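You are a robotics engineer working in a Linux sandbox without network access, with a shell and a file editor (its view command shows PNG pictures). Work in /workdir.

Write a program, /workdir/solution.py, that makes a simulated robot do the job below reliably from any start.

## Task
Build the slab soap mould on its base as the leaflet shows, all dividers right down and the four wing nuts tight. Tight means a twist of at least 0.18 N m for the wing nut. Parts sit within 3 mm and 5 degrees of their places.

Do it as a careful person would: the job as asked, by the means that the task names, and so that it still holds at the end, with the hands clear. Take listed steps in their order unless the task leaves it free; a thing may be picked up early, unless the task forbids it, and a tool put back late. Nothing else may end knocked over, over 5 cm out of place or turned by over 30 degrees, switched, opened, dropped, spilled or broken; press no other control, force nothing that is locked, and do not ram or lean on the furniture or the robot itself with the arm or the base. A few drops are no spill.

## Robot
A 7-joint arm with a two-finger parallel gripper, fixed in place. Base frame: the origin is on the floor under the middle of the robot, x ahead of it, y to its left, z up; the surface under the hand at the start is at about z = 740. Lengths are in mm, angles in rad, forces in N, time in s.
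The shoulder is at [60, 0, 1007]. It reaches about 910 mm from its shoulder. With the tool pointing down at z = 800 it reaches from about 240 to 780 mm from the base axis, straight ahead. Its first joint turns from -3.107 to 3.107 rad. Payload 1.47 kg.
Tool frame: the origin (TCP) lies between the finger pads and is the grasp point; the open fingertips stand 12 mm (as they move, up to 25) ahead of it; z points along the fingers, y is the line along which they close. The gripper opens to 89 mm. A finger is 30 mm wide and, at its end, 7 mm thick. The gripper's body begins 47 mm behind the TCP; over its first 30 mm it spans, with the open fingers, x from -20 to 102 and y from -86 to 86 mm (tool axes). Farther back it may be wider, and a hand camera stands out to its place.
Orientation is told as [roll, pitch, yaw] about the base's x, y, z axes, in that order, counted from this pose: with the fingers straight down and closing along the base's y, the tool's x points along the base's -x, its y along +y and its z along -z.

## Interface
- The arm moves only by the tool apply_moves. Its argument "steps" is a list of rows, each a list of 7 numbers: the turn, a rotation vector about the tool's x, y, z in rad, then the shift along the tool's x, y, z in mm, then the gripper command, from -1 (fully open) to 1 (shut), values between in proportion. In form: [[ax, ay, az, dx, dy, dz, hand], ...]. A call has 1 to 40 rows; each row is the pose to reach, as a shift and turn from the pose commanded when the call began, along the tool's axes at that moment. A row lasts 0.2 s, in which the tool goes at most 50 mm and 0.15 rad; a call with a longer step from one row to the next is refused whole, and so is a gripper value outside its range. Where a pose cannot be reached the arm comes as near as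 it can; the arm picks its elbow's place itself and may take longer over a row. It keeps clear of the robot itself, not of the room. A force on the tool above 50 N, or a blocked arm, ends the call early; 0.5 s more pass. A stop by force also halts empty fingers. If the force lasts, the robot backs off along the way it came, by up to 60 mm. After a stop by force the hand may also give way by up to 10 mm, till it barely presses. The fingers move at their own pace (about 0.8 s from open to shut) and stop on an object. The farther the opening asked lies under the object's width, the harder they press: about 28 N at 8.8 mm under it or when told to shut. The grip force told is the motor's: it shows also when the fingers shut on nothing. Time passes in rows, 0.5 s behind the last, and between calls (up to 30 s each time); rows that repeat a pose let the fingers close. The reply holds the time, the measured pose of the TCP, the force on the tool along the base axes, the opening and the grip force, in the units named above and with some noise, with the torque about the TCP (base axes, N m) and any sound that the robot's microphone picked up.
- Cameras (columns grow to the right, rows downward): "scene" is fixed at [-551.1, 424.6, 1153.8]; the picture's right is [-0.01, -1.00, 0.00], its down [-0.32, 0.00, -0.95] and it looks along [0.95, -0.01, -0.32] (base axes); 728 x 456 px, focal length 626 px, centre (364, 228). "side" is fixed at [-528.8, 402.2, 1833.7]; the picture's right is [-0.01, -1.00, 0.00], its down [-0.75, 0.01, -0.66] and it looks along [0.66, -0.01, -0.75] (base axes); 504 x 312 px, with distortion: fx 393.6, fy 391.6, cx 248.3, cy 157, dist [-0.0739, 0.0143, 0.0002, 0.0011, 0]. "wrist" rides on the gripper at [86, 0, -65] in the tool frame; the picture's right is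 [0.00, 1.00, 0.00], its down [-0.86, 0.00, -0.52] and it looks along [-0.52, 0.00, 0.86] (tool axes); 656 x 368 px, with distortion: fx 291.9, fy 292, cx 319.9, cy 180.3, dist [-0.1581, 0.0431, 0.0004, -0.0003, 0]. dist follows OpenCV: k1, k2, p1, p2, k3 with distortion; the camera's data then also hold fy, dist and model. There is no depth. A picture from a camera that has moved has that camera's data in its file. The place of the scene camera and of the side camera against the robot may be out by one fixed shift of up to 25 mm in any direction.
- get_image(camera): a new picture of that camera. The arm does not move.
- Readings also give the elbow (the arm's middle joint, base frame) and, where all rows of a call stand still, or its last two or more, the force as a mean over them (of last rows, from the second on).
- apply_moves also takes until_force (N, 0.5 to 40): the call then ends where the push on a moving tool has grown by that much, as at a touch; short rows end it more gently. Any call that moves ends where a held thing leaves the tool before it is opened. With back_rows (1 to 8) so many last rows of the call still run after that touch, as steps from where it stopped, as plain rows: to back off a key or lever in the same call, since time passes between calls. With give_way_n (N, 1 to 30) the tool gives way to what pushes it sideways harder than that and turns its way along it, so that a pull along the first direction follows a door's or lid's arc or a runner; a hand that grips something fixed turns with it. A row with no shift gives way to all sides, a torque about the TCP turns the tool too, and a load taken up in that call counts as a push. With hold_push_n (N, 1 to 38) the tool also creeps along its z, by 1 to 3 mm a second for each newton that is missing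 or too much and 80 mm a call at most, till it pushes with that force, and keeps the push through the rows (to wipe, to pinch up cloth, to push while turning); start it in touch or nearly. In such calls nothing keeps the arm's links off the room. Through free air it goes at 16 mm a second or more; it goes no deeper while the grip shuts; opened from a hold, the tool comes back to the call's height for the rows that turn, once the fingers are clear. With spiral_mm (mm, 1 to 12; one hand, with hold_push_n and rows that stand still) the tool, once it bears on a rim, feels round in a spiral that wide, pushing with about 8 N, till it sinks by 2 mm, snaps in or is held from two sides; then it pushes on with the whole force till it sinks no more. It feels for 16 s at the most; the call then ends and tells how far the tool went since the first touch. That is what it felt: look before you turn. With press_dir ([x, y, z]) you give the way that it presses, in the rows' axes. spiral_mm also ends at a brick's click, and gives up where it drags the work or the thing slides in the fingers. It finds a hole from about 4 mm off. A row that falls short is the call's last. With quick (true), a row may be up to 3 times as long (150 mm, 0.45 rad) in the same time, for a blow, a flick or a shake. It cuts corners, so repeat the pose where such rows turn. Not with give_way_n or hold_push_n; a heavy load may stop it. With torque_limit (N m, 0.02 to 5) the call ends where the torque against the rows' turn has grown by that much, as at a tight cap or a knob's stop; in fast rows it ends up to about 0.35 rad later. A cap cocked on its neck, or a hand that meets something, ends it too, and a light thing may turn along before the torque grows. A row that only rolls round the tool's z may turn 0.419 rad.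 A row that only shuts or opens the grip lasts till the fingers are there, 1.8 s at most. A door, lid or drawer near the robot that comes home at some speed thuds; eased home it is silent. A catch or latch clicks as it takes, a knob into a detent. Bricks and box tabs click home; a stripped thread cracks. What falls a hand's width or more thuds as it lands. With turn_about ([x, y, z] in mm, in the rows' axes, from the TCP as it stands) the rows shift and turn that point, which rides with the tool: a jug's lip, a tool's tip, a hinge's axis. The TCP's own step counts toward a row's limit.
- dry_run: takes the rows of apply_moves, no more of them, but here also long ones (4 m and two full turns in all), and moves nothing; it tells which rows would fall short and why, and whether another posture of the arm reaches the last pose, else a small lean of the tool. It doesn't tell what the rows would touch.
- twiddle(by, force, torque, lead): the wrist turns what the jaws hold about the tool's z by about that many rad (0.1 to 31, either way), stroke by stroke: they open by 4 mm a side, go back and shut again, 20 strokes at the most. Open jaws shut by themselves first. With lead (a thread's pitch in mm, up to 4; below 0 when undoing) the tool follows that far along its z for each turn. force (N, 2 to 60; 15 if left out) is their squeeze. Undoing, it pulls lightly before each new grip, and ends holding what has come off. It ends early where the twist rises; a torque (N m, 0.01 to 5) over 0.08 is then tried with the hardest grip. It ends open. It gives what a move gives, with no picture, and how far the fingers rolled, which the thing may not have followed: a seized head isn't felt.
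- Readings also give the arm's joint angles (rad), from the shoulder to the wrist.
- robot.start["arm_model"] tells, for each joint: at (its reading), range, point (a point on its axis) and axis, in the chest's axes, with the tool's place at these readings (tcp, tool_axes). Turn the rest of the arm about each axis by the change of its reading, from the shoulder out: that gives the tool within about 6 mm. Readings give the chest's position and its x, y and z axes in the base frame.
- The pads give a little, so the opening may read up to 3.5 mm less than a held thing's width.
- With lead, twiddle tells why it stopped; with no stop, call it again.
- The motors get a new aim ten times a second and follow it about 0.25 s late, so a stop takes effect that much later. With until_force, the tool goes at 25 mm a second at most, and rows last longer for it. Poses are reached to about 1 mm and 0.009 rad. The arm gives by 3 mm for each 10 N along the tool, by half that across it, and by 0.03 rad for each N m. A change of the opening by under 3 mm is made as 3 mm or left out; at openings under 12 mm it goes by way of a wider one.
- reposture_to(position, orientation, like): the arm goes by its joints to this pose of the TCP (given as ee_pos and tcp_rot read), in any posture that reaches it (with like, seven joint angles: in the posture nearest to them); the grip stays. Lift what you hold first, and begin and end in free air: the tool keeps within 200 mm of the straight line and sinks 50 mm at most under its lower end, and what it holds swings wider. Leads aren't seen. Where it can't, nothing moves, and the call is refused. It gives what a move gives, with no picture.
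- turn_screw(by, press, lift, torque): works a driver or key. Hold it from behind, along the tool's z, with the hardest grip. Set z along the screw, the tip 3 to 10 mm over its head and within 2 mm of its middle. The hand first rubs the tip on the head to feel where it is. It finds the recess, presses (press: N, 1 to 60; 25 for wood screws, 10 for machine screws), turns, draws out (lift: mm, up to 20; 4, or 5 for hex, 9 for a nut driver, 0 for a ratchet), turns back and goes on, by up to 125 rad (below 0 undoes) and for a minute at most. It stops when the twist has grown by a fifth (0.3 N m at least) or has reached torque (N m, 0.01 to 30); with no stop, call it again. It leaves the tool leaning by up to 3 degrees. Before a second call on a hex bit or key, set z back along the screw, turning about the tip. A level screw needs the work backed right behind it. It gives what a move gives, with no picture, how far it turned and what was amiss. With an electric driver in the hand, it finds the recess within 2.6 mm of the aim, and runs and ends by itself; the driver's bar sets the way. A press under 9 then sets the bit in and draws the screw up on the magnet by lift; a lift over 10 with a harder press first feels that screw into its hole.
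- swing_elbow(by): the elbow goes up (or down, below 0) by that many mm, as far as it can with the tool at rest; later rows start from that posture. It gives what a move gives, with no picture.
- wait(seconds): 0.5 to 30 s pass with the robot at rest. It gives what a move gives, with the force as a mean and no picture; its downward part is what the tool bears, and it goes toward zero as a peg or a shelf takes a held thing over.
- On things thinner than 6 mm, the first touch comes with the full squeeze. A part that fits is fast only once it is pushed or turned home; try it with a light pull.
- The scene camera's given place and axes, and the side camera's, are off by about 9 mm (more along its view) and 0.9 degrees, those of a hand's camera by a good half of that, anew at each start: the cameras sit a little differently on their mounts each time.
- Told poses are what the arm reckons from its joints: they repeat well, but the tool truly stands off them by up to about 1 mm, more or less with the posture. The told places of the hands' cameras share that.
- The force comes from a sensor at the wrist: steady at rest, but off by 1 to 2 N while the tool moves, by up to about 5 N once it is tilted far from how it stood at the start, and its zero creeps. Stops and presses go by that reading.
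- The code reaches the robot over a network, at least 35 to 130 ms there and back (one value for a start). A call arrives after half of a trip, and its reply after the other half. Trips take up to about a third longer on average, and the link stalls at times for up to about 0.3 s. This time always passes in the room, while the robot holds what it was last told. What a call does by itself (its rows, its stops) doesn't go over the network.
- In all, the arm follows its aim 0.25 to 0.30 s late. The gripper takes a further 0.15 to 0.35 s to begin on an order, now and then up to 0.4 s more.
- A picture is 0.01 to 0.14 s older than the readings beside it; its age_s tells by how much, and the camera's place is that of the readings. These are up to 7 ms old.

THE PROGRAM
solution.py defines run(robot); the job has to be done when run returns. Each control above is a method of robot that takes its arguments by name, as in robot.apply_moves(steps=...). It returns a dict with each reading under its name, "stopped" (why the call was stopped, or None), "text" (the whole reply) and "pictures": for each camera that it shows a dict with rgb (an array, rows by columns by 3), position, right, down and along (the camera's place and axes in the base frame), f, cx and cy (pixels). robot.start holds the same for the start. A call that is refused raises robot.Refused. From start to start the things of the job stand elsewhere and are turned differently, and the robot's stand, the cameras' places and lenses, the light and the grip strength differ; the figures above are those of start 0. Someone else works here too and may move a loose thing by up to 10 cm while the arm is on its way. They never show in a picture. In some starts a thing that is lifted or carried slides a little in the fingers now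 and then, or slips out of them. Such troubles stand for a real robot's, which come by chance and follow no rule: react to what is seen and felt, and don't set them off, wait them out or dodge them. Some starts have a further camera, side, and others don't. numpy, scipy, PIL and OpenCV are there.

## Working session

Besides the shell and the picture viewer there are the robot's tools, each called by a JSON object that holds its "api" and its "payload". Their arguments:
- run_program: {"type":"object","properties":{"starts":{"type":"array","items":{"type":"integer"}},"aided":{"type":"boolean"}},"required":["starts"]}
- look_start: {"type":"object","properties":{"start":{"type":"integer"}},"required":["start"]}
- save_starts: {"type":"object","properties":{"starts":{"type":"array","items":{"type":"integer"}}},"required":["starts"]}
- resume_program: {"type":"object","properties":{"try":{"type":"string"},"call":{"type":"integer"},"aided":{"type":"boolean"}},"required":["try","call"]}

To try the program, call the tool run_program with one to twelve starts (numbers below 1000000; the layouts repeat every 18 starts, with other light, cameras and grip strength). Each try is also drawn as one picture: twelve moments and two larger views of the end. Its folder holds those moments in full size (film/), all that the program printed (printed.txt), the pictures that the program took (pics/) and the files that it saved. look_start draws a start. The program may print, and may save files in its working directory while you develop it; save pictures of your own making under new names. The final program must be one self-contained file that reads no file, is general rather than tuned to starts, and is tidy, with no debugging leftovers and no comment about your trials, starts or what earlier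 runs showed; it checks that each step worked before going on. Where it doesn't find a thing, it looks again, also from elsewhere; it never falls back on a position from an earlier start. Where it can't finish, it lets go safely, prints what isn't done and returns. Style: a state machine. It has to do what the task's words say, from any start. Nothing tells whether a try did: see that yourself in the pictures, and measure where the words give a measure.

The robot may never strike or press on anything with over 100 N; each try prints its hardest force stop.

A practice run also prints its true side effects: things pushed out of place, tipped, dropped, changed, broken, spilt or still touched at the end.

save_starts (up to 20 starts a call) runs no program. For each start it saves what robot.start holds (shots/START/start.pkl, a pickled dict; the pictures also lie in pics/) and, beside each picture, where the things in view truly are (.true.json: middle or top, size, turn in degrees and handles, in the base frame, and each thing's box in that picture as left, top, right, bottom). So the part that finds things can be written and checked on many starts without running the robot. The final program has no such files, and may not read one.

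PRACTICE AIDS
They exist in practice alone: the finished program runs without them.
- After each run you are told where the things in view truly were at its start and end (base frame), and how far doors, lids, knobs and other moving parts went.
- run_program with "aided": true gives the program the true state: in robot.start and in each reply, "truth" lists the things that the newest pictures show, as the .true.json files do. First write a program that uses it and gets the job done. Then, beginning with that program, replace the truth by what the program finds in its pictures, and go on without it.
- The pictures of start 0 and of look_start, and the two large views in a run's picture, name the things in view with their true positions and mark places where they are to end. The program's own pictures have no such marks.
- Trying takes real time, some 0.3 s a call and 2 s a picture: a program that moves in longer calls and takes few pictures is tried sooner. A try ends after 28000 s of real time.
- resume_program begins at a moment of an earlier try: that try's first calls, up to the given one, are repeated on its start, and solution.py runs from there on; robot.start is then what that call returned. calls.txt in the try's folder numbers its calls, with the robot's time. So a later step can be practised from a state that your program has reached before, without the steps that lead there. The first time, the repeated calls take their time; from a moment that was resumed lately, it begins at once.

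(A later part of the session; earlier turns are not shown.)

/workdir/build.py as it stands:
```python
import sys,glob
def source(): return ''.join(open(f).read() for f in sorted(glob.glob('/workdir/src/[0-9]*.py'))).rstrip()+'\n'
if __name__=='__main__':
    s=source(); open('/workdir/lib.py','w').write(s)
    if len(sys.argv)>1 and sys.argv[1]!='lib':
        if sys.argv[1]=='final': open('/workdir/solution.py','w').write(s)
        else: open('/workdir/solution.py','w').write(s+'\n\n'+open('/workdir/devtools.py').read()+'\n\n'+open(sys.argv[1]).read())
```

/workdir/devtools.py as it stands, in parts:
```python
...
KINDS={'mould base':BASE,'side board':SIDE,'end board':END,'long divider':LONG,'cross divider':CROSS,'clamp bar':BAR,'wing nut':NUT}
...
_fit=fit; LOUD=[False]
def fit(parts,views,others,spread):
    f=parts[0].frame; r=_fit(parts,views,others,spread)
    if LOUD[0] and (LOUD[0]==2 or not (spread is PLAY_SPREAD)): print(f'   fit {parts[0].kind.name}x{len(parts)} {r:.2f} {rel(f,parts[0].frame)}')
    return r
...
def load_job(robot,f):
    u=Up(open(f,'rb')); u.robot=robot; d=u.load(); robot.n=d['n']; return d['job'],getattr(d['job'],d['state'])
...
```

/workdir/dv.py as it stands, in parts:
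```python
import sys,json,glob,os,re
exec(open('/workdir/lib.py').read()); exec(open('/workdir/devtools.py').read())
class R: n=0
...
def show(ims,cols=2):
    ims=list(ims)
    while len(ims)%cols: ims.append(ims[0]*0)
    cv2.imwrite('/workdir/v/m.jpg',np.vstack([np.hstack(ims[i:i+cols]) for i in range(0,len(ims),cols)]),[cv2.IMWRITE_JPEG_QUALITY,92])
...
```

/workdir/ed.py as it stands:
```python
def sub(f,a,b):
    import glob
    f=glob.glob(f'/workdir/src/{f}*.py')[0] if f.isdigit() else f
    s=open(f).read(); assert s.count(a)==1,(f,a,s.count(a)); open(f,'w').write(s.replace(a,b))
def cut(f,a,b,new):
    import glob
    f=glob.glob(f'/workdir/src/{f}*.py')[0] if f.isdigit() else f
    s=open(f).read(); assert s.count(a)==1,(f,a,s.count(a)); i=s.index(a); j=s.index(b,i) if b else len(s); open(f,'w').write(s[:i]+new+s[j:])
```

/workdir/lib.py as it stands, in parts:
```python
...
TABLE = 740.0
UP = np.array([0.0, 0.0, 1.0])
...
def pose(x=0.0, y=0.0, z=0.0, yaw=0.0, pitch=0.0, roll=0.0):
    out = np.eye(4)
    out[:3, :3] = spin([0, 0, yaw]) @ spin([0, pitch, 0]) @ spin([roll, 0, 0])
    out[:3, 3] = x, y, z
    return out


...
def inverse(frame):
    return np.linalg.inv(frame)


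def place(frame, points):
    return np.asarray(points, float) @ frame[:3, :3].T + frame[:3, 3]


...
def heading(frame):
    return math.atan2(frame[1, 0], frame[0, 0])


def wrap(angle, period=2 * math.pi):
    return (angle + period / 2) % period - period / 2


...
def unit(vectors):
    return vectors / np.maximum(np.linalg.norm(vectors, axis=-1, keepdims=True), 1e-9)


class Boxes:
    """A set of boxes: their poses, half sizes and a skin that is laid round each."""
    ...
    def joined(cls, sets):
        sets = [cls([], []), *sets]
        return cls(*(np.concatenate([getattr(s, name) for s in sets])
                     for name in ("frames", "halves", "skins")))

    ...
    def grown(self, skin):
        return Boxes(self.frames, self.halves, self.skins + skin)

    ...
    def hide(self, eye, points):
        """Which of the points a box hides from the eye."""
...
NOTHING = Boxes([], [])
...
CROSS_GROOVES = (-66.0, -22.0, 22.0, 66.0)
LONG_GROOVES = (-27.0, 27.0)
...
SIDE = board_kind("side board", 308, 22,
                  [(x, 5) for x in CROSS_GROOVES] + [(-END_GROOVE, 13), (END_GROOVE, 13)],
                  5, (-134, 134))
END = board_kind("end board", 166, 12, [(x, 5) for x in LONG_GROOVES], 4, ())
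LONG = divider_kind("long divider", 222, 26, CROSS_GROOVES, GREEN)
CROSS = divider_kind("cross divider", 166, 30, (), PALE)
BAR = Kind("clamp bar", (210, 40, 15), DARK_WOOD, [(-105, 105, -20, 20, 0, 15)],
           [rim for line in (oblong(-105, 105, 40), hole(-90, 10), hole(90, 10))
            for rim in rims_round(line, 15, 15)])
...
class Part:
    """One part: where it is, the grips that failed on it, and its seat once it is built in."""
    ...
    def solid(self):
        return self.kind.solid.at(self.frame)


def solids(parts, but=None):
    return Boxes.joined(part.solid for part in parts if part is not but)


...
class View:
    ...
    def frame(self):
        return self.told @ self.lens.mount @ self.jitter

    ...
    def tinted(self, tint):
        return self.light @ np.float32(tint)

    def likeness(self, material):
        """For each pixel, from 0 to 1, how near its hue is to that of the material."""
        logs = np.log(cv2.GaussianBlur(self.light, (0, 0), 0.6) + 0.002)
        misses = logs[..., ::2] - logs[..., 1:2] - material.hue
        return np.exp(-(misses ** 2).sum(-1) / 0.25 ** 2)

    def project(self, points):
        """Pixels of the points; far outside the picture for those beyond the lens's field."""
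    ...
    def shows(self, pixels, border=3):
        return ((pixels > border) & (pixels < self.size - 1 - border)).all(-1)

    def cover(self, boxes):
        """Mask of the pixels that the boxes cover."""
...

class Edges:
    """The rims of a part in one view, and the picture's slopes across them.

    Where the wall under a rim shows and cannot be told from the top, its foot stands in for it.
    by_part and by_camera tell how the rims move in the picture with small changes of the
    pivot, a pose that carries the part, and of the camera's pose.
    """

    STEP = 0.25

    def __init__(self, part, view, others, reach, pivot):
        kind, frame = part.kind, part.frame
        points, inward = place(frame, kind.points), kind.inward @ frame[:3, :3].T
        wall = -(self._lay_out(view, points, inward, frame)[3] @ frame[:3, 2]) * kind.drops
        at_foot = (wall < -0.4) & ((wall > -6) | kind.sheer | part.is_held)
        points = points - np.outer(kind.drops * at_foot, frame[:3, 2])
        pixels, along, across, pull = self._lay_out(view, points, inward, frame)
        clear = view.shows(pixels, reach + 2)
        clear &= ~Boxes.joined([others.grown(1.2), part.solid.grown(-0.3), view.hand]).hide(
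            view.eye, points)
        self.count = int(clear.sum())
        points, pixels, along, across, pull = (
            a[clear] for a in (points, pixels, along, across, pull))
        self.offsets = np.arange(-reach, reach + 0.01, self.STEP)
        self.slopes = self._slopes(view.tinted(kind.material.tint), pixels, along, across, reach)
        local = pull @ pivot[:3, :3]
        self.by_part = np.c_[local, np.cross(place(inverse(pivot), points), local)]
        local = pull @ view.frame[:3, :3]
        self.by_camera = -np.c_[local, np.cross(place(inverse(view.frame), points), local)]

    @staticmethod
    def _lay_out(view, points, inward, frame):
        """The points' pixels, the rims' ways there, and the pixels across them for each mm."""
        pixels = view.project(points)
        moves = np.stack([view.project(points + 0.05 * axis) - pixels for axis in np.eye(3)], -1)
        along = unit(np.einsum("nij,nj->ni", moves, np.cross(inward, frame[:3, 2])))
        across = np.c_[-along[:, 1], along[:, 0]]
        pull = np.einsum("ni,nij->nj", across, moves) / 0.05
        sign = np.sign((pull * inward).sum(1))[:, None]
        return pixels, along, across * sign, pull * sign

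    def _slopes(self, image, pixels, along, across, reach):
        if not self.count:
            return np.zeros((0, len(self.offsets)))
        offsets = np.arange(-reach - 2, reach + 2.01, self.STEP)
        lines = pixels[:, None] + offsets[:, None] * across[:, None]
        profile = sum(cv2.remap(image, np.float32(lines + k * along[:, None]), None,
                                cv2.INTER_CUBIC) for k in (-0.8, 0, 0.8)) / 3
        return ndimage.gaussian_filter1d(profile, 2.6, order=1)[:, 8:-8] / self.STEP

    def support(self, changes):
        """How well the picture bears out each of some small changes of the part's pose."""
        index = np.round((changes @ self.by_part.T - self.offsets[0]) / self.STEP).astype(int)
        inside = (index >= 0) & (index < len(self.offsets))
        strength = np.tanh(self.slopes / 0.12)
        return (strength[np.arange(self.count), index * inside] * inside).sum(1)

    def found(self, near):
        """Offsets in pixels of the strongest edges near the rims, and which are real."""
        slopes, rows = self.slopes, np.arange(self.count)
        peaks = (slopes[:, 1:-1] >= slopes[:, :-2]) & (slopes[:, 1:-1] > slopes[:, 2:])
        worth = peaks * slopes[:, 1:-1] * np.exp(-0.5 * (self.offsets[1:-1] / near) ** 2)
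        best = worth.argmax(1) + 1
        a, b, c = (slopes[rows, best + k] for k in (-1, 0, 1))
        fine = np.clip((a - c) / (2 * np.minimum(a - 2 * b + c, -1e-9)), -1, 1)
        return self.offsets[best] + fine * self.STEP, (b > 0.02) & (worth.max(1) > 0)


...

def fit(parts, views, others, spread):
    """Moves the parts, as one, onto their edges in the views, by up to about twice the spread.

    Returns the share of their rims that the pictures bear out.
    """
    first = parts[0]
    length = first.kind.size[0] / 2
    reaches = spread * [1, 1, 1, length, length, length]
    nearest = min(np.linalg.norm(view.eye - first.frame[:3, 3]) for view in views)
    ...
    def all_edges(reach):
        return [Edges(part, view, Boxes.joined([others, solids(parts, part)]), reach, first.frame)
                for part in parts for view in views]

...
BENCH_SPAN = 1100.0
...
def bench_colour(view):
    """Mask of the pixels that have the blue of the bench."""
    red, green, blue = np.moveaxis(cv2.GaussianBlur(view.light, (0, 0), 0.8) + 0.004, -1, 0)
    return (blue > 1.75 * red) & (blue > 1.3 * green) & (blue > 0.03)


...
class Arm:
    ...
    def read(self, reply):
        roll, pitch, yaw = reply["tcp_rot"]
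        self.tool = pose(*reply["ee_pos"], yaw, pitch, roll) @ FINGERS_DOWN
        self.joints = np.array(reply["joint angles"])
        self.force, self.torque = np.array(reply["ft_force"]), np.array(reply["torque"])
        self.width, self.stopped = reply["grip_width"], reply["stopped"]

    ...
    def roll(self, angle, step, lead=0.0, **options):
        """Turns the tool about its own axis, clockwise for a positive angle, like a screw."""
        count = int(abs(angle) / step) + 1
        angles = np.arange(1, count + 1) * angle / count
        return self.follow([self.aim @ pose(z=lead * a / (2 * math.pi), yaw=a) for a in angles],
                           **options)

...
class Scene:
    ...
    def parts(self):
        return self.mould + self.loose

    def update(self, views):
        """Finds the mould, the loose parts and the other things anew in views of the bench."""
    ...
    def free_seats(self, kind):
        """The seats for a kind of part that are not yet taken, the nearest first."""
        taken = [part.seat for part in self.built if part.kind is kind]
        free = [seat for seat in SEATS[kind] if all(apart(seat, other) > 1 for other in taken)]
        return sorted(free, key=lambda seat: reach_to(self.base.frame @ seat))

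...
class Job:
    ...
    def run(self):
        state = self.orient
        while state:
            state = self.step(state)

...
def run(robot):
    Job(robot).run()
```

```bash
cd /workdir && cat > q37.py <<'E'
from dv import *
print(cv2.__version__, hasattr(cv2,'createLineSegmentDetector'))
ims=[]
for s in (3,4):
    job,_=load_job(R(),glob.glob(f'/workdir/runs/037_start{s}/job*_survey.pkl')[0])
    print(len(job.views))
    for v in job.views[0:6:2]:
        im=cv2.resize(np.ascontiguousarray(v.rgb[...,::-1]),None,fx=1.2,fy=1.2)
        ims.append(im)
show(ims,2)
E
python3 q37.py
```

```text
4.12.0 True
10
10
```

View /workdir/v/m.jpg

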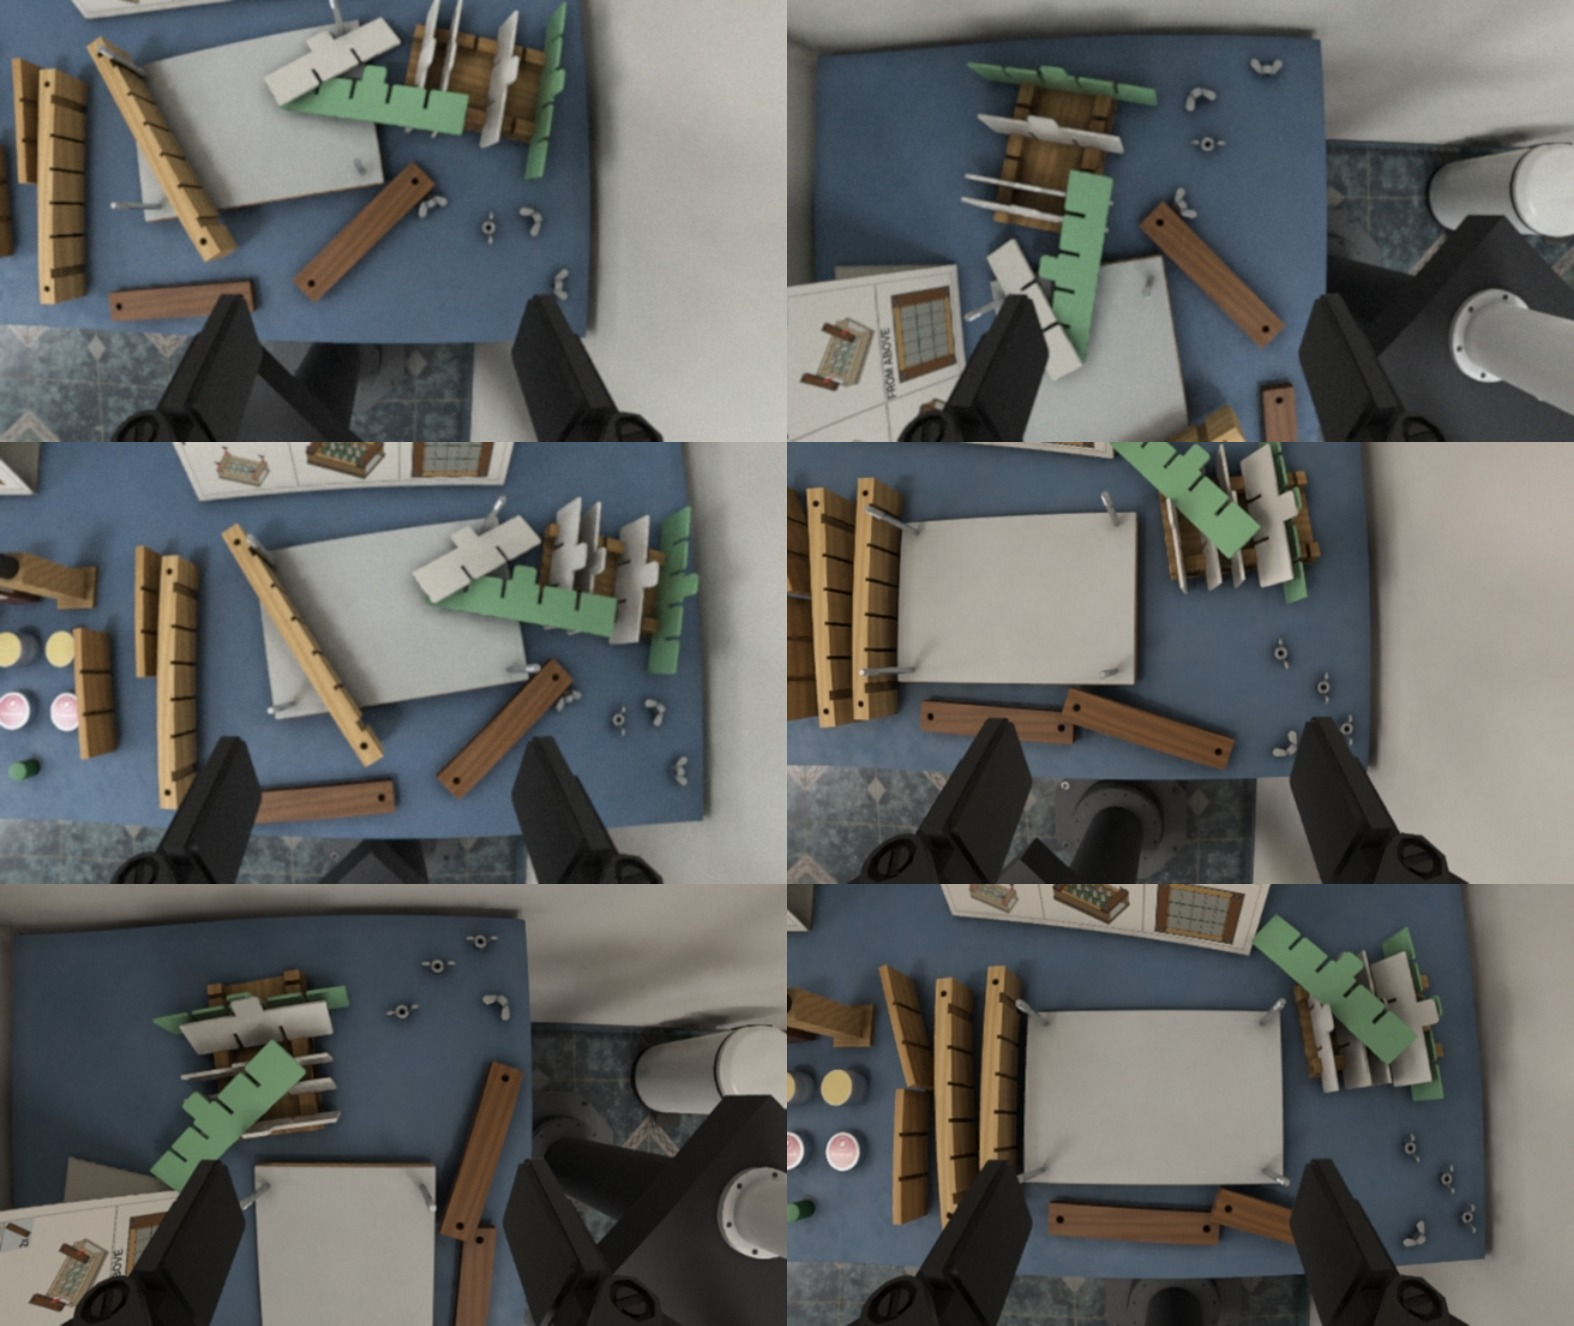

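```bash
cd /workdir && rm -rf src_v6 && cp -r src src_v6 && cat > fallen.py <<'E'
class Wire:
    def __init__(self, outline, frame, depth, spacing=5.0):
        corners = np.c_[np.array(outline, float), np.zeros(len(outline))]
        sides = np.roll(corners, -1, 0) - corners
        outward = unit(np.cross(sides, UP))
        lines = []
        for corner, side, normal, before in zip(corners, sides, outward, np.roll(outward, 1, 0)):
            lines += [(corner, side, normal, -UP), (corner + UP * depth, side, normal, UP)]
            if np.cross(before, normal)[2] > 0:
                lines.append((corner, UP * depth, before, normal))
        rows = [(start + way * (k + 0.5) / count, unit(way), first, second)
                for start, way, first, second in lines
                for count in [int(np.linalg.norm(way) / (spacing + 0.1))] for k in range(count)]
        points, *vectors = map(np.array, zip(*rows))
        self.points = place(frame, points)
        self.ways, self.first, self.second = (v @ frame[:3, :3].T for v in vectors)

def notched(length, width, notches_top, notches_bottom=()):
    out = [(-length / 2, 0)]
    for x, w, d in sorted(notches_bottom):
        out += [(x - w / 2, 0), (x - w / 2, d), (x + w / 2, d), (x + w / 2, 0)]
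    out += [(length / 2, 0), (length / 2, width)]
    for x, w, d in sorted(notches_top, reverse=True):
        out += [(x + w / 2, width), (x + w / 2, width - d), (x - w / 2, width - d), (x - w / 2, width)]
    return out + [(-length / 2, width)]
ON_EDGE = pose(y=2, roll=math.pi / 2)
WIRES = {LONG: Wire(notched(222, 46, [(x, 5, 23) for x in CROSS_GROOVES] + [(0, 26, -20)]), ON_EDGE, 4),
         CROSS: Wire(notched(166, 46, [(0, 30, -20)], [(x, 5, 23) for x in LONG_GROOVES]), ON_EDGE, 4),
         SIDE: Wire(notched(308, 22, [(x, 5, 5) for x in CROSS_GROOVES] + [(x, 13, 5) for x in (-114, 114)]), pose(y=-11), 50),
         END: Wire(notched(166, 12, [(x, 5, 4) for x in LONG_GROOVES]), pose(y=-6), 50),
         BAR: Wire(notched(210, 40, []), pose(y=-20), 15)}

def facing(wire, frames, eye):
    """Which edge points of the wire, at each pose, have a face turned to the eye."""
    eyes = np.einsum("...ji,...j->...i", frames[..., :3, :3], eye - frames[..., :3, 3])
    return np.maximum(*(eyes @ n.T - (wire.points * n).sum(1) for n in (wire.first, wire.second))) > 0

def logs_of(view):
    return np.log(view.light + 0.02)

class Traces:
    WAYS = 12
    def __init__(self, view, material, parts):
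        self.view = view
        logs = logs_of(view)
        slopes = sum(unit_ * ndimage.gaussian_filter(logs, (0.8, 0.8, 0), order)
                     for unit_, order in ((1, (0, 1, 0)), (1j, (1, 0, 0))))
        slope = np.sqrt((slopes ** 2).sum(-1))
        edges = cv2.Canny(np.int16(1000 * slope.real), np.int16(1000 * slope.imag), 50, 110, L2gradient=True) > 0
        edges &= ndimage.maximum_filter(view.likeness(material), 5) > 0.4
        edges &= ~view.cover(view.hand)
        told = np.zeros(edges.shape, np.uint8)
        for part in parts:
            if part.kind in WIRES:
                wire = WIRES[part.kind]
                points = place(part.frame, wire.points)
                shown = facing(wire, part.frame, view.eye) & ~solids(parts, part).hide(view.eye, points)
                ends = [view.project(place(part.frame, wire.points + k * wire.ways)[shown]) for k in (-3.5, 3.5)]
                ends = np.stack(ends, 1)
                cv2.polylines(told, np.int32(np.round(ends[view.shows(ends, -20).all(1)])), False, 1, 2)
        edges &= told == 0
        angles = np.angle(slope * 1j)
        self.sets = [edges & (abs(wrap(angles - k * math.pi / self.WAYS, math.pi)) < 0.26) for k in range(self.WAYS)]
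        self.nearness = np.exp(-0.5 * (np.array([cv2.distanceTransform(np.uint8(~s), cv2.DIST_L2, 3) for s in self.sets]) / 1.4) ** 2)
        self.nearness -= ndimage.binary_erosion(bench_colour(view), iterations=2)
        self.edges = edges

    def stretches(self, least=22):
        out = []
        for k, edges in enumerate(self.sets):
            labels, _ = ndimage.label(edges, np.ones((3, 3)))
            way = [math.cos(k * math.pi / self.WAYS), math.sin(k * math.pi / self.WAYS)]
            for label, box in enumerate(ndimage.find_objects(labels), 1):
                pixels = (np.argwhere(labels[box] == label) + [box[0].start, box[1].start])[:, ::-1]
                if len(pixels) > least:
                    pixels = pixels[np.argsort(pixels @ way)]
                    out.append([pixels[1:5].mean(0), pixels[-5:-1].mean(0)])
        return np.array(out).reshape(-1, 2, 2)

    def at(self, points, ways):
        pixels = self.view.project(points)
        moves = self.view.project(points + ways) - pixels
        way = np.int32(np.round(np.arctan2(moves[..., 1], moves[..., 0]) * self.WAYS / math.pi)) % self.WAYS
        shown = self.view.shows(pixels)
        x, y = np.moveaxis(np.int32(np.round(pixels)) * shown[..., None], -1, 0)
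        return self.nearness[way, y, x] * shown

def rays(view, pixels):
    camera = np.array([[view.focal[0], 0, view.centre[0]], [0, view.focal[1], view.centre[1]], [0, 0, 1]])
    flat = cv2.undistortPoints(np.float64(pixels).reshape(-1, 1, 2), camera, view.dist)[:, 0]
    return np.c_[flat, np.ones(len(flat))] @ view.frame[:3, :3].T

def lines_in_space(traces, bench, count, longest):
    rated = []
    heights = TABLE + np.array([(a, b) for a in np.arange(0, 130, 4.) for b in np.arange(0, 130, 4.) if abs(a - b) < 60])
    shares = np.linspace(0, 1, 7)[:, None]
    for trace in traces:
        eye = trace.view.eye
        for pixels in trace.stretches():
            ways = rays(trace.view, pixels)
            ends = eye + ways * ((heights - eye[2]) / np.minimum(ways[:, 2], -1e-3))[..., None]
            spans = ends[:, 1] - ends[:, 0]
            local = place(inverse(bench), ends)
            fits = ((local[..., 0] < 15) & (local[..., 1] > -40) & (local[..., 1] < 620) & (local[..., 0] > -BENCH_SPAN)).all(1) & (abs(unit(spans)[:, 2]) < 0.6) & (np.linalg.norm(spans, axis=1) < longest + 5)
            if fits.any():
                ends, spans = ends[fits], spans[fits]
                points = ends[:, :1] + shares * spans[:, None]
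                support = sum(other.at(points, unit(spans)[:, None]).mean(1) for other in traces if other is not trace)
                best = support.argmax()
                rated.append((support[best] * np.linalg.norm(spans[best]) ** 0.5, ends[best]))
    picked = []
    for _, ends in sorted(rated, key=lambda pair: -pair[0]):
        if len(picked) < count and all(np.linalg.norm(np.cross(ends - other[0], unit(other[1] - other[0])), axis=1).max() > 5 for other in picked):
            picked.append(ends)
    return picked

def poses_along(kind, ends):
    way, length = unit(ends[1] - ends[0]), np.linalg.norm(ends[1] - ends[0])
    line = pose(*ends.mean(0), math.atan2(way[1], way[0]), -math.asin(way[2]))
    middle, half = kind.solid.frames[0, :3, 3], kind.solid.halves[0]
    play = max(half[0] - length / 2, 0) + 3
    rolls = np.array([line @ pose(roll=roll) for roll in np.arange(0, 2 * math.pi, 0.105)])
    shifts = np.array([pose(x, y * half[1], -middle[2] + z * half[2]) for x in np.arange(-play, play, 4) for y in (-1, 1) for z in (-1, 1)])
    frames = (rolls[:, None] @ shifts).reshape(-1, 4, 4)
    boxes = kind.solid.at(frames)
    lowest = boxes.frames[:, 2, 3] - (abs(boxes.frames[:, 2, :3]) * boxes.halves).sum(1)
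    return frames[lowest.reshape(len(frames), -1).min(1) > TABLE - 5]

def support_of(kind, frames, traces, step=3):
    wire = WIRES[kind]
    points = np.einsum("nij,pj->npi", frames[:, :3, :3], wire.points[::step]) + frames[:, None, :3, 3]
    ways = np.einsum("nij,pj->npi", frames[:, :3, :3], wire.ways[::step])
    total = np.zeros(len(frames))
    for trace in traces:
        if trace.view.shows(trace.view.project(points[0]), -30).any():
            shown = facing(wire, frames, trace.view.eye)[:, ::step]
            total += np.bincount(np.nonzero(shown)[0], trace.at(points[shown], ways[shown]), len(frames))
    return total
E
cat > q38.py <<'E'
from dv import *
exec(open('fallen.py').read())
def wire_overlay(v,parts,k=2,others=NOTHING):
    im=cv2.resize(np.ascontiguousarray(v.rgb[...,::-1]),None,fx=k,fy=k,interpolation=cv2.INTER_CUBIC)
    for p,c in zip(parts,[(0,0,255),(255,0,255),(0,255,255),(255,255,0),(0,140,255)]*9):
        w=WIRES[p.kind]; P=place(p.frame,w.points); ok=facing(w,p.frame,v.eye)&~Boxes.joined([others,solids(parts,p),v.hand]).hide(v.eye,P)
        for x,y in v.project(P)[ok]: cv2.circle(im,(int(((x+.5)*k-.5)*16),int(((y+.5)*k-.5)*16)),18,c,-1,cv2.LINE_AA,4)
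    return im
def desc(p):
    c=place(p.frame,[0,0,p.kind.size[2]/2]); return f'{p.kind.name} {c.round()} yaw {np.degrees(heading(p.frame)):.0f} tilt {np.degrees(np.arccos(p.frame[2,2])):.0f}'
if __name__=='__main__':
    s=int(sys.argv[1]); job,_=load_job(R(),glob.glob(f'/workdir/runs/037_start{s}/job*_survey.pkl')[0]); sc=job.scene
    t=time.time(); sc.update(job.views); print(time.time()-t)
    for p in sc.loose: print(desc(p))
    print([(t['name'],t['centre'],t['yaw'],t['tilt']) for t in job.dropped if t['name'] in KINDS and 'nut' not in t['name']])
    for kind in WIRES:
        if len(sc.free_seats(kind))>sum(p.kind is kind for p in sc.loose):
            t=time.time(); tr=[Traces(v,kind.material,sc.parts) for v in job.views]; print(kind.name,'traces',time.time()-t,sum(len(x.stretches()) for x in tr))
            L=lines_in_space(tr,sc.bench,16,kind.size[0]); print('lines',time.time()-t)
            out=[]
            for e in L:
                F=poses_along(kind,e)
                if len(F): S=support_of(kind,F,tr); out.append((S.max(),Part(kind,F[S.argmax()]),len(F)))
            print('poses',time.time()-t)
            for a,p,n in out: print('   ',round(a),desc(p),n)
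E
python3 q38.py 3
```

```text
39.58864951133728
side board [146. 544. 765.] yaw -134 tilt 0
end board [178. 635. 765.] yaw -131 tilt 0
end board [ 47. 620. 765.] yaw -129 tilt 0
long divider [683. 173. 779.] yaw 34 tilt 0
cross divider [651. 222. 779.] yaw 34 tilt 0
clamp bar [398. 209. 747.] yaw -0 tilt 0
clamp bar [158. 317. 748.] yaw -39 tilt 0
wing nut [483. 175. 747.] yaw -17 tilt 122
wing nut [531. -19. 748.] yaw 45 tilt 90
wing nut [562.  69. 748.] yaw -106 tilt 90
wing nut [515. 102. 750.] yaw 43 tilt 0
[('mould base', [394.0, 413.0, 791.0], -36.0, 0), ('side board', [297.0, 458.0, 787.0], -102.0, 0), ('end board', [179.0, 635.0, 765.0], -131.0, 0), ('clamp bar', [158.0, 317.0, 747.0], 51.0, 0), ('side board', [146.0, 544.0, 765.0], -134.0, 0), ('end board', [47.0, 620.0, 765.0], -129.0, 0), ('clamp bar', [398.0, 209.0, 747.0], 90.0, 0), ('long divider', [521.0, 318.0, 784.0], 124.0, 90), ('long divider', [684.0, 173.0, 779.0], 34.0, 0), ('cross divider', [596.0, 302.0, 779.0], 34.0, 8), ('cross divider', [612.0, 279.0, 779.0], 34.0, 0), ('cross divider', [523.0, 394.0, 772.0], -14.0, 101), ('cross divider', [650.0, 223.0, 779.0], 34.0, 8)]
long divider traces 1.9694509506225586 17
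lines 2.7023873329162598
poses 18.950894117355347
    202 long divider [519. 316. 792.] yaw -62 tilt 89 2830
    88 long divider [522. 357. 779.] yaw 169 tilt 152 7104
    252 long divider [520. 319. 786.] yaw -55 tilt 83 8739
    80 long divider [479. 364. 794.] yaw 166 tilt 156 10550
    243 long divider [522. 318. 784.] yaw -61 tilt 84 4947
    175 long divider [522. 316. 782.] yaw 124 tilt 85 5948
    119 long divider [490. 287. 822.] yaw -59 tilt 35 4470
    141 long divider [452. 349. 802.] yaw 132 tilt 147 4184
    -26 long divider [630. 297. 804.] yaw -146 tilt 108 11545
cross divider traces 1.9013943672180176 889
lines 9.314346551895142
poses 13.391194105148315
    155 cross divider [372. 300. 776.] yaw -36 tilt 180 480
    149 cross divider [384. 329. 760.] yaw 144 tilt 96 313
    138 cross divider [394. 283. 802.] yaw 145 tilt 12 294
    128 cross divider [279. 469. 759.] yaw -126 tilt 95 1386
    129 cross divider [380. 646. 776.] yaw 136 tilt 29 174
    131 cross divider [414. 613. 778.] yaw 141 tilt 30 171
    114 cross divider [278. 470. 751.] yaw -126 tilt 95 1110
    160 cross divider [365. 304. 784.] yaw -36 tilt 8 443
    106 cross divider [491. 452. 788.] yaw 142 tilt 29 1194
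    95 cross divider [283. 404. 796.] yaw -35 tilt 95 1455
    103 cross divider [416. 512. 780.] yaw 138 tilt 149 1773
    113 cross divider [291. 398. 772.] yaw 144 tilt 96 4372
    141 cross divider [611. 277. 780.] yaw -146 tilt 0 3504
    106 cross divider [286. 403. 787.] yaw -35 tilt 95 2341
    125 cross divider [289. 399. 756.] yaw -36 tilt 95 3956
    84 cross divider [482. 320. 751.] yaw 53 tilt 101 4260
side board traces 1.5778913497924805 248
lines 3.9351344108581543
poses 79.9251778125763
    347 side board [297. 456. 792.] yaw -103 tilt 4 11520
    447 side board [296. 457. 787.] yaw -102 tilt 0 11040
    245 side board [297. 462. 785.] yaw -106 tilt 18 13920
    224 side board [297. 457. 802.] yaw -103 tilt 11 8867
    246 side board [302. 456. 786.] yaw -105 tilt 5 14640
    206 side board [298. 459. 806.] yaw -103 tilt 167 9360
    167 side board [303. 457. 771.] yaw -103 tilt 4 13943
    438 side board [296. 457. 789.] yaw -102 tilt 0 9536
    415 side board [298. 460. 787.] yaw -103 tilt 0 17040
    278 side board [294. 461. 763.] yaw -103 tilt 0 14740
    0 side board [130. 559. 770.] yaw 40 tilt 113 12165
    24 side board [ 51. 442. 771.] yaw 43 tilt 4 12015
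    223 side board [297. 467. 764.] yaw -104 tilt 18 13333
    38 side board [452. 656. 822.] yaw -46 tilt 106 1287
    102 side board [150. 540. 765.] yaw 43 tilt 18 16560
    -50 side board [504. 268. 770.] yaw -146 tilt 167 5795
```

```bash
cd /workdir && cat > e_.py <<'E'
from ed import *
cut('40','class Edges:','    def support(self, changes):','''class Edges:
    """The rims of a part in one view, and the picture's slopes across them.

    by_part and by_camera tell how the rims move in the picture with small changes of the
    pivot, a pose that carries the part, and of the camera's pose.
    """

    STEP = 0.25

    def __init__(self, part, view, others, reach, pivot):
        points, ways, inward = self._marks(part, view)
        pixels, along, across, pull = self._lay_out(view, points, ways, inward)
        clear = view.shows(pixels, reach + 2)
        clear &= ~Boxes.joined([others.grown(1.2), part.solid.grown(-0.3), view.hand]).hide(
            view.eye, points)
        self.count = int(clear.sum())
        points, pixels, along, across, pull = (
            a[clear] for a in (points, pixels, along, across, pull))
        self.offsets = np.arange(-reach, reach + 0.01, self.STEP)
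        self.slopes = np.zeros((0, len(self.offsets)))
        if self.count:
            offsets = np.arange(-reach - 2, reach + 2.01, self.STEP)
            lines = pixels[:, None] + offsets[:, None] * across[:, None]
            self.slopes = self._strengths(part, view, [lines + k * along[:, None]
                                                       for k in (-0.8, 0, 0.8)])
        local = pull @ pivot[:3, :3]
        self.by_part = np.c_[local, np.cross(place(inverse(pivot), points), local)]
        local = pull @ view.frame[:3, :3]
        self.by_camera = -np.c_[local, np.cross(place(inverse(view.frame), points), local)]

    def _marks(self, part, view):
        """Points on the rims, with the rims' ways and the ways into their faces.

        Where the wall under a rim shows and cannot be told from the top, its foot stands in.
        """
        kind, frame = part.kind, part.frame
        points, inward = place(frame, kind.points), kind.inward @ frame[:3, :3].T
        ways = np.cross(inward, frame[:3, 2])
        wall = -(self._lay_out(view, points, ways, inward)[3] @ frame[:3, 2]) * kind.drops
        at_foot = (wall < -0.4) & ((wall > -6) | kind.sheer | part.is_held)
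        return points - np.outer(kind.drops * at_foot, frame[:3, 2]), ways, inward

    @staticmethod
    def _lay_out(view, points, ways, inward):
        """The points' pixels, the rims' ways there, and the pixels across them for each mm."""
        pixels = view.project(points)
        moves = np.stack([view.project(points + 0.05 * axis) - pixels for axis in np.eye(3)], -1)
        along = unit(np.einsum("nij,nj->ni", moves, ways))
        across = np.c_[-along[:, 1], along[:, 0]]
        pull = np.einsum("ni,nij->nj", across, moves) / 0.05
        sign = np.sign((pull * inward).sum(1))[:, None]
        return pixels, along, across * sign, pull * sign

    def _slopes(self, image, lines):
        profile = np.mean([cv2.remap(image, np.float32(pixels), None, cv2.INTER_CUBIC)
                           for pixels in lines], 0)
        return ndimage.gaussian_filter1d(profile, 2.6, 1, order=1)[:, 8:-8] / self.STEP

    def _strengths(self, part, view, lines):
        return self._slopes(view.tinted(part.kind.material.tint), lines)

''')
sub('40','def fit(parts, views, others, spread):','def fit(parts, views, others, spread, marks=Edges):')
sub('40','        return [Edges(part, view, Boxes.joined([others, solids(parts, part)]), reach, first.frame)','        return [marks(part, view, Boxes.joined([others, solids(parts, part)]), reach, first.frame)')
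sub('devtools.py','''def fit(parts,views,others,spread):
    f=parts[0].frame; r=_fit(parts,views,others,spread)''','''def fit(parts,views,others,spread,*a):
    f=parts[0].frame; r=_fit(parts,views,others,spread,*a)''')
E
python3 e_.py && python3 build.py lib && cat > q39.py <<'E'
from dv import *
import cProfile,pstats
job,_=load_job(R(),glob.glob(f'/workdir/runs/037_start3/job*_survey.pkl')[0]); sc=job.scene
cProfile.run('sc.update(job.views)','p.out'); pstats.Stats('p.out').sort_stats('cumtime').print_stats(18)
for p in sc.loose: print(p.kind.name,p.frame[:3,3].round(2))
E
python3 q39.py | cut -c1-130 | tail -36; top -bn1 | head -12
```

```text
   Ordered by: cumulative time
   List reduced from 401 to 18 due to restriction <18>

   ncalls  tottime  percall  cumtime  percall filename:lineno(function)
        1    0.000    0.000   36.682   36.682 {built-in method builtins.exec}
        1    0.000    0.000   36.682   36.682 <string>:1(<module>)
        1    0.000    0.000   36.682   36.682 <string>:1190(update)
        5    0.004    0.001   24.444    4.889 <string>:765(find_parts)
        6    0.005    0.001   15.622    2.604 <string>:729(candidates)
        6    2.936    0.489   13.520    2.253 <string>:688(oblongs)
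        1    0.020    0.020    9.458    9.458 <string>:937(find_nuts)
       47    0.001    0.000    9.269    0.197 <string>:30(fit)
       47    0.022    0.000    9.268    0.197 <string>:550(fit)
       20    0.001    0.000    8.900    0.445 <string>:926(fit_nut)
      235    0.024    0.000    8.811    0.037 <string>:561(all_edges)
     2350    0.444    0.000    8.670    0.004 <string>:464(__init__)
      291    0.002    0.000    8.053    0.028 {built-in method builtins.min}
      105    0.119    0.001    8.045    0.077 <string>:904(best_for)
     2625    5.846    0.002    5.846    0.002 {matchTemplate}
    43824    4.457    0.000    4.457    0.000 {method 'reduce' of 'numpy.ufunc' objects}
     1204    0.006    0.000    3.803    0.003 <string>:513(_strengths)
    22845    2.271    0.000    3.740    0.000 <string>:420(project)


side board [145.75 544.35 740.  ]
end board [178.45 634.91 740.  ]
end board [ 46.61 619.51 740.  ]
long divider [682.94 172.91 746.  ]
cross divider [650.96 221.72 746.  ]
clamp bar [397.96 209.48 740.  ]
clamp bar [157.6  316.94 740.  ]
wing nut [485.61 182.72 752.05]
wing nut [523.63 -11.78 748.  ]
wing nut [571.23  66.44 748.  ]
wing nut [514.51 101.86 740.  ]
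top - 05:04:54 up  6:19,  0 users,  load average: 0.86, 1.31, 2.42
Tasks: 78 total, 1 running, 77 sleep, 0 d-sleep, 0 stopped, 0 zombie
%Cpu(s):  0.0 us,  0.0 sy,  0.0 ni,100.0 id,  0.0 wa,  0.0 hi,  0.0 si,  0.0 st 
MiB Mem :   3984.7 total,   3528.3 free,    349.5 used,    357.1 buff/cache     
MiB Swap:      0.0 total,      0.0 free,      0.0 used.   3635.2 avail Mem 

  PID USER      PR  NI    VIRT    RES    SHR S  %CPU  %MEM     TIME+ COMMAND
    1 root      10 -10   66484  14284  10132 S   4.9   0.4   2:37.04 process_a+
    2 root      20   0       0      0      0 S   0.0   0.0   0:00.01 kthreadd
    3 root      20   0       0      0      0 S   0.0   0.0   0:00.00 pool_work+
    4 root       0 -20       0      0      0 I   0.0   0.0   0:00.00 kworker/R+
    5 root       0 -20       0      0      0 I   0.0   0.0   0:00.00 kworker/R+
```

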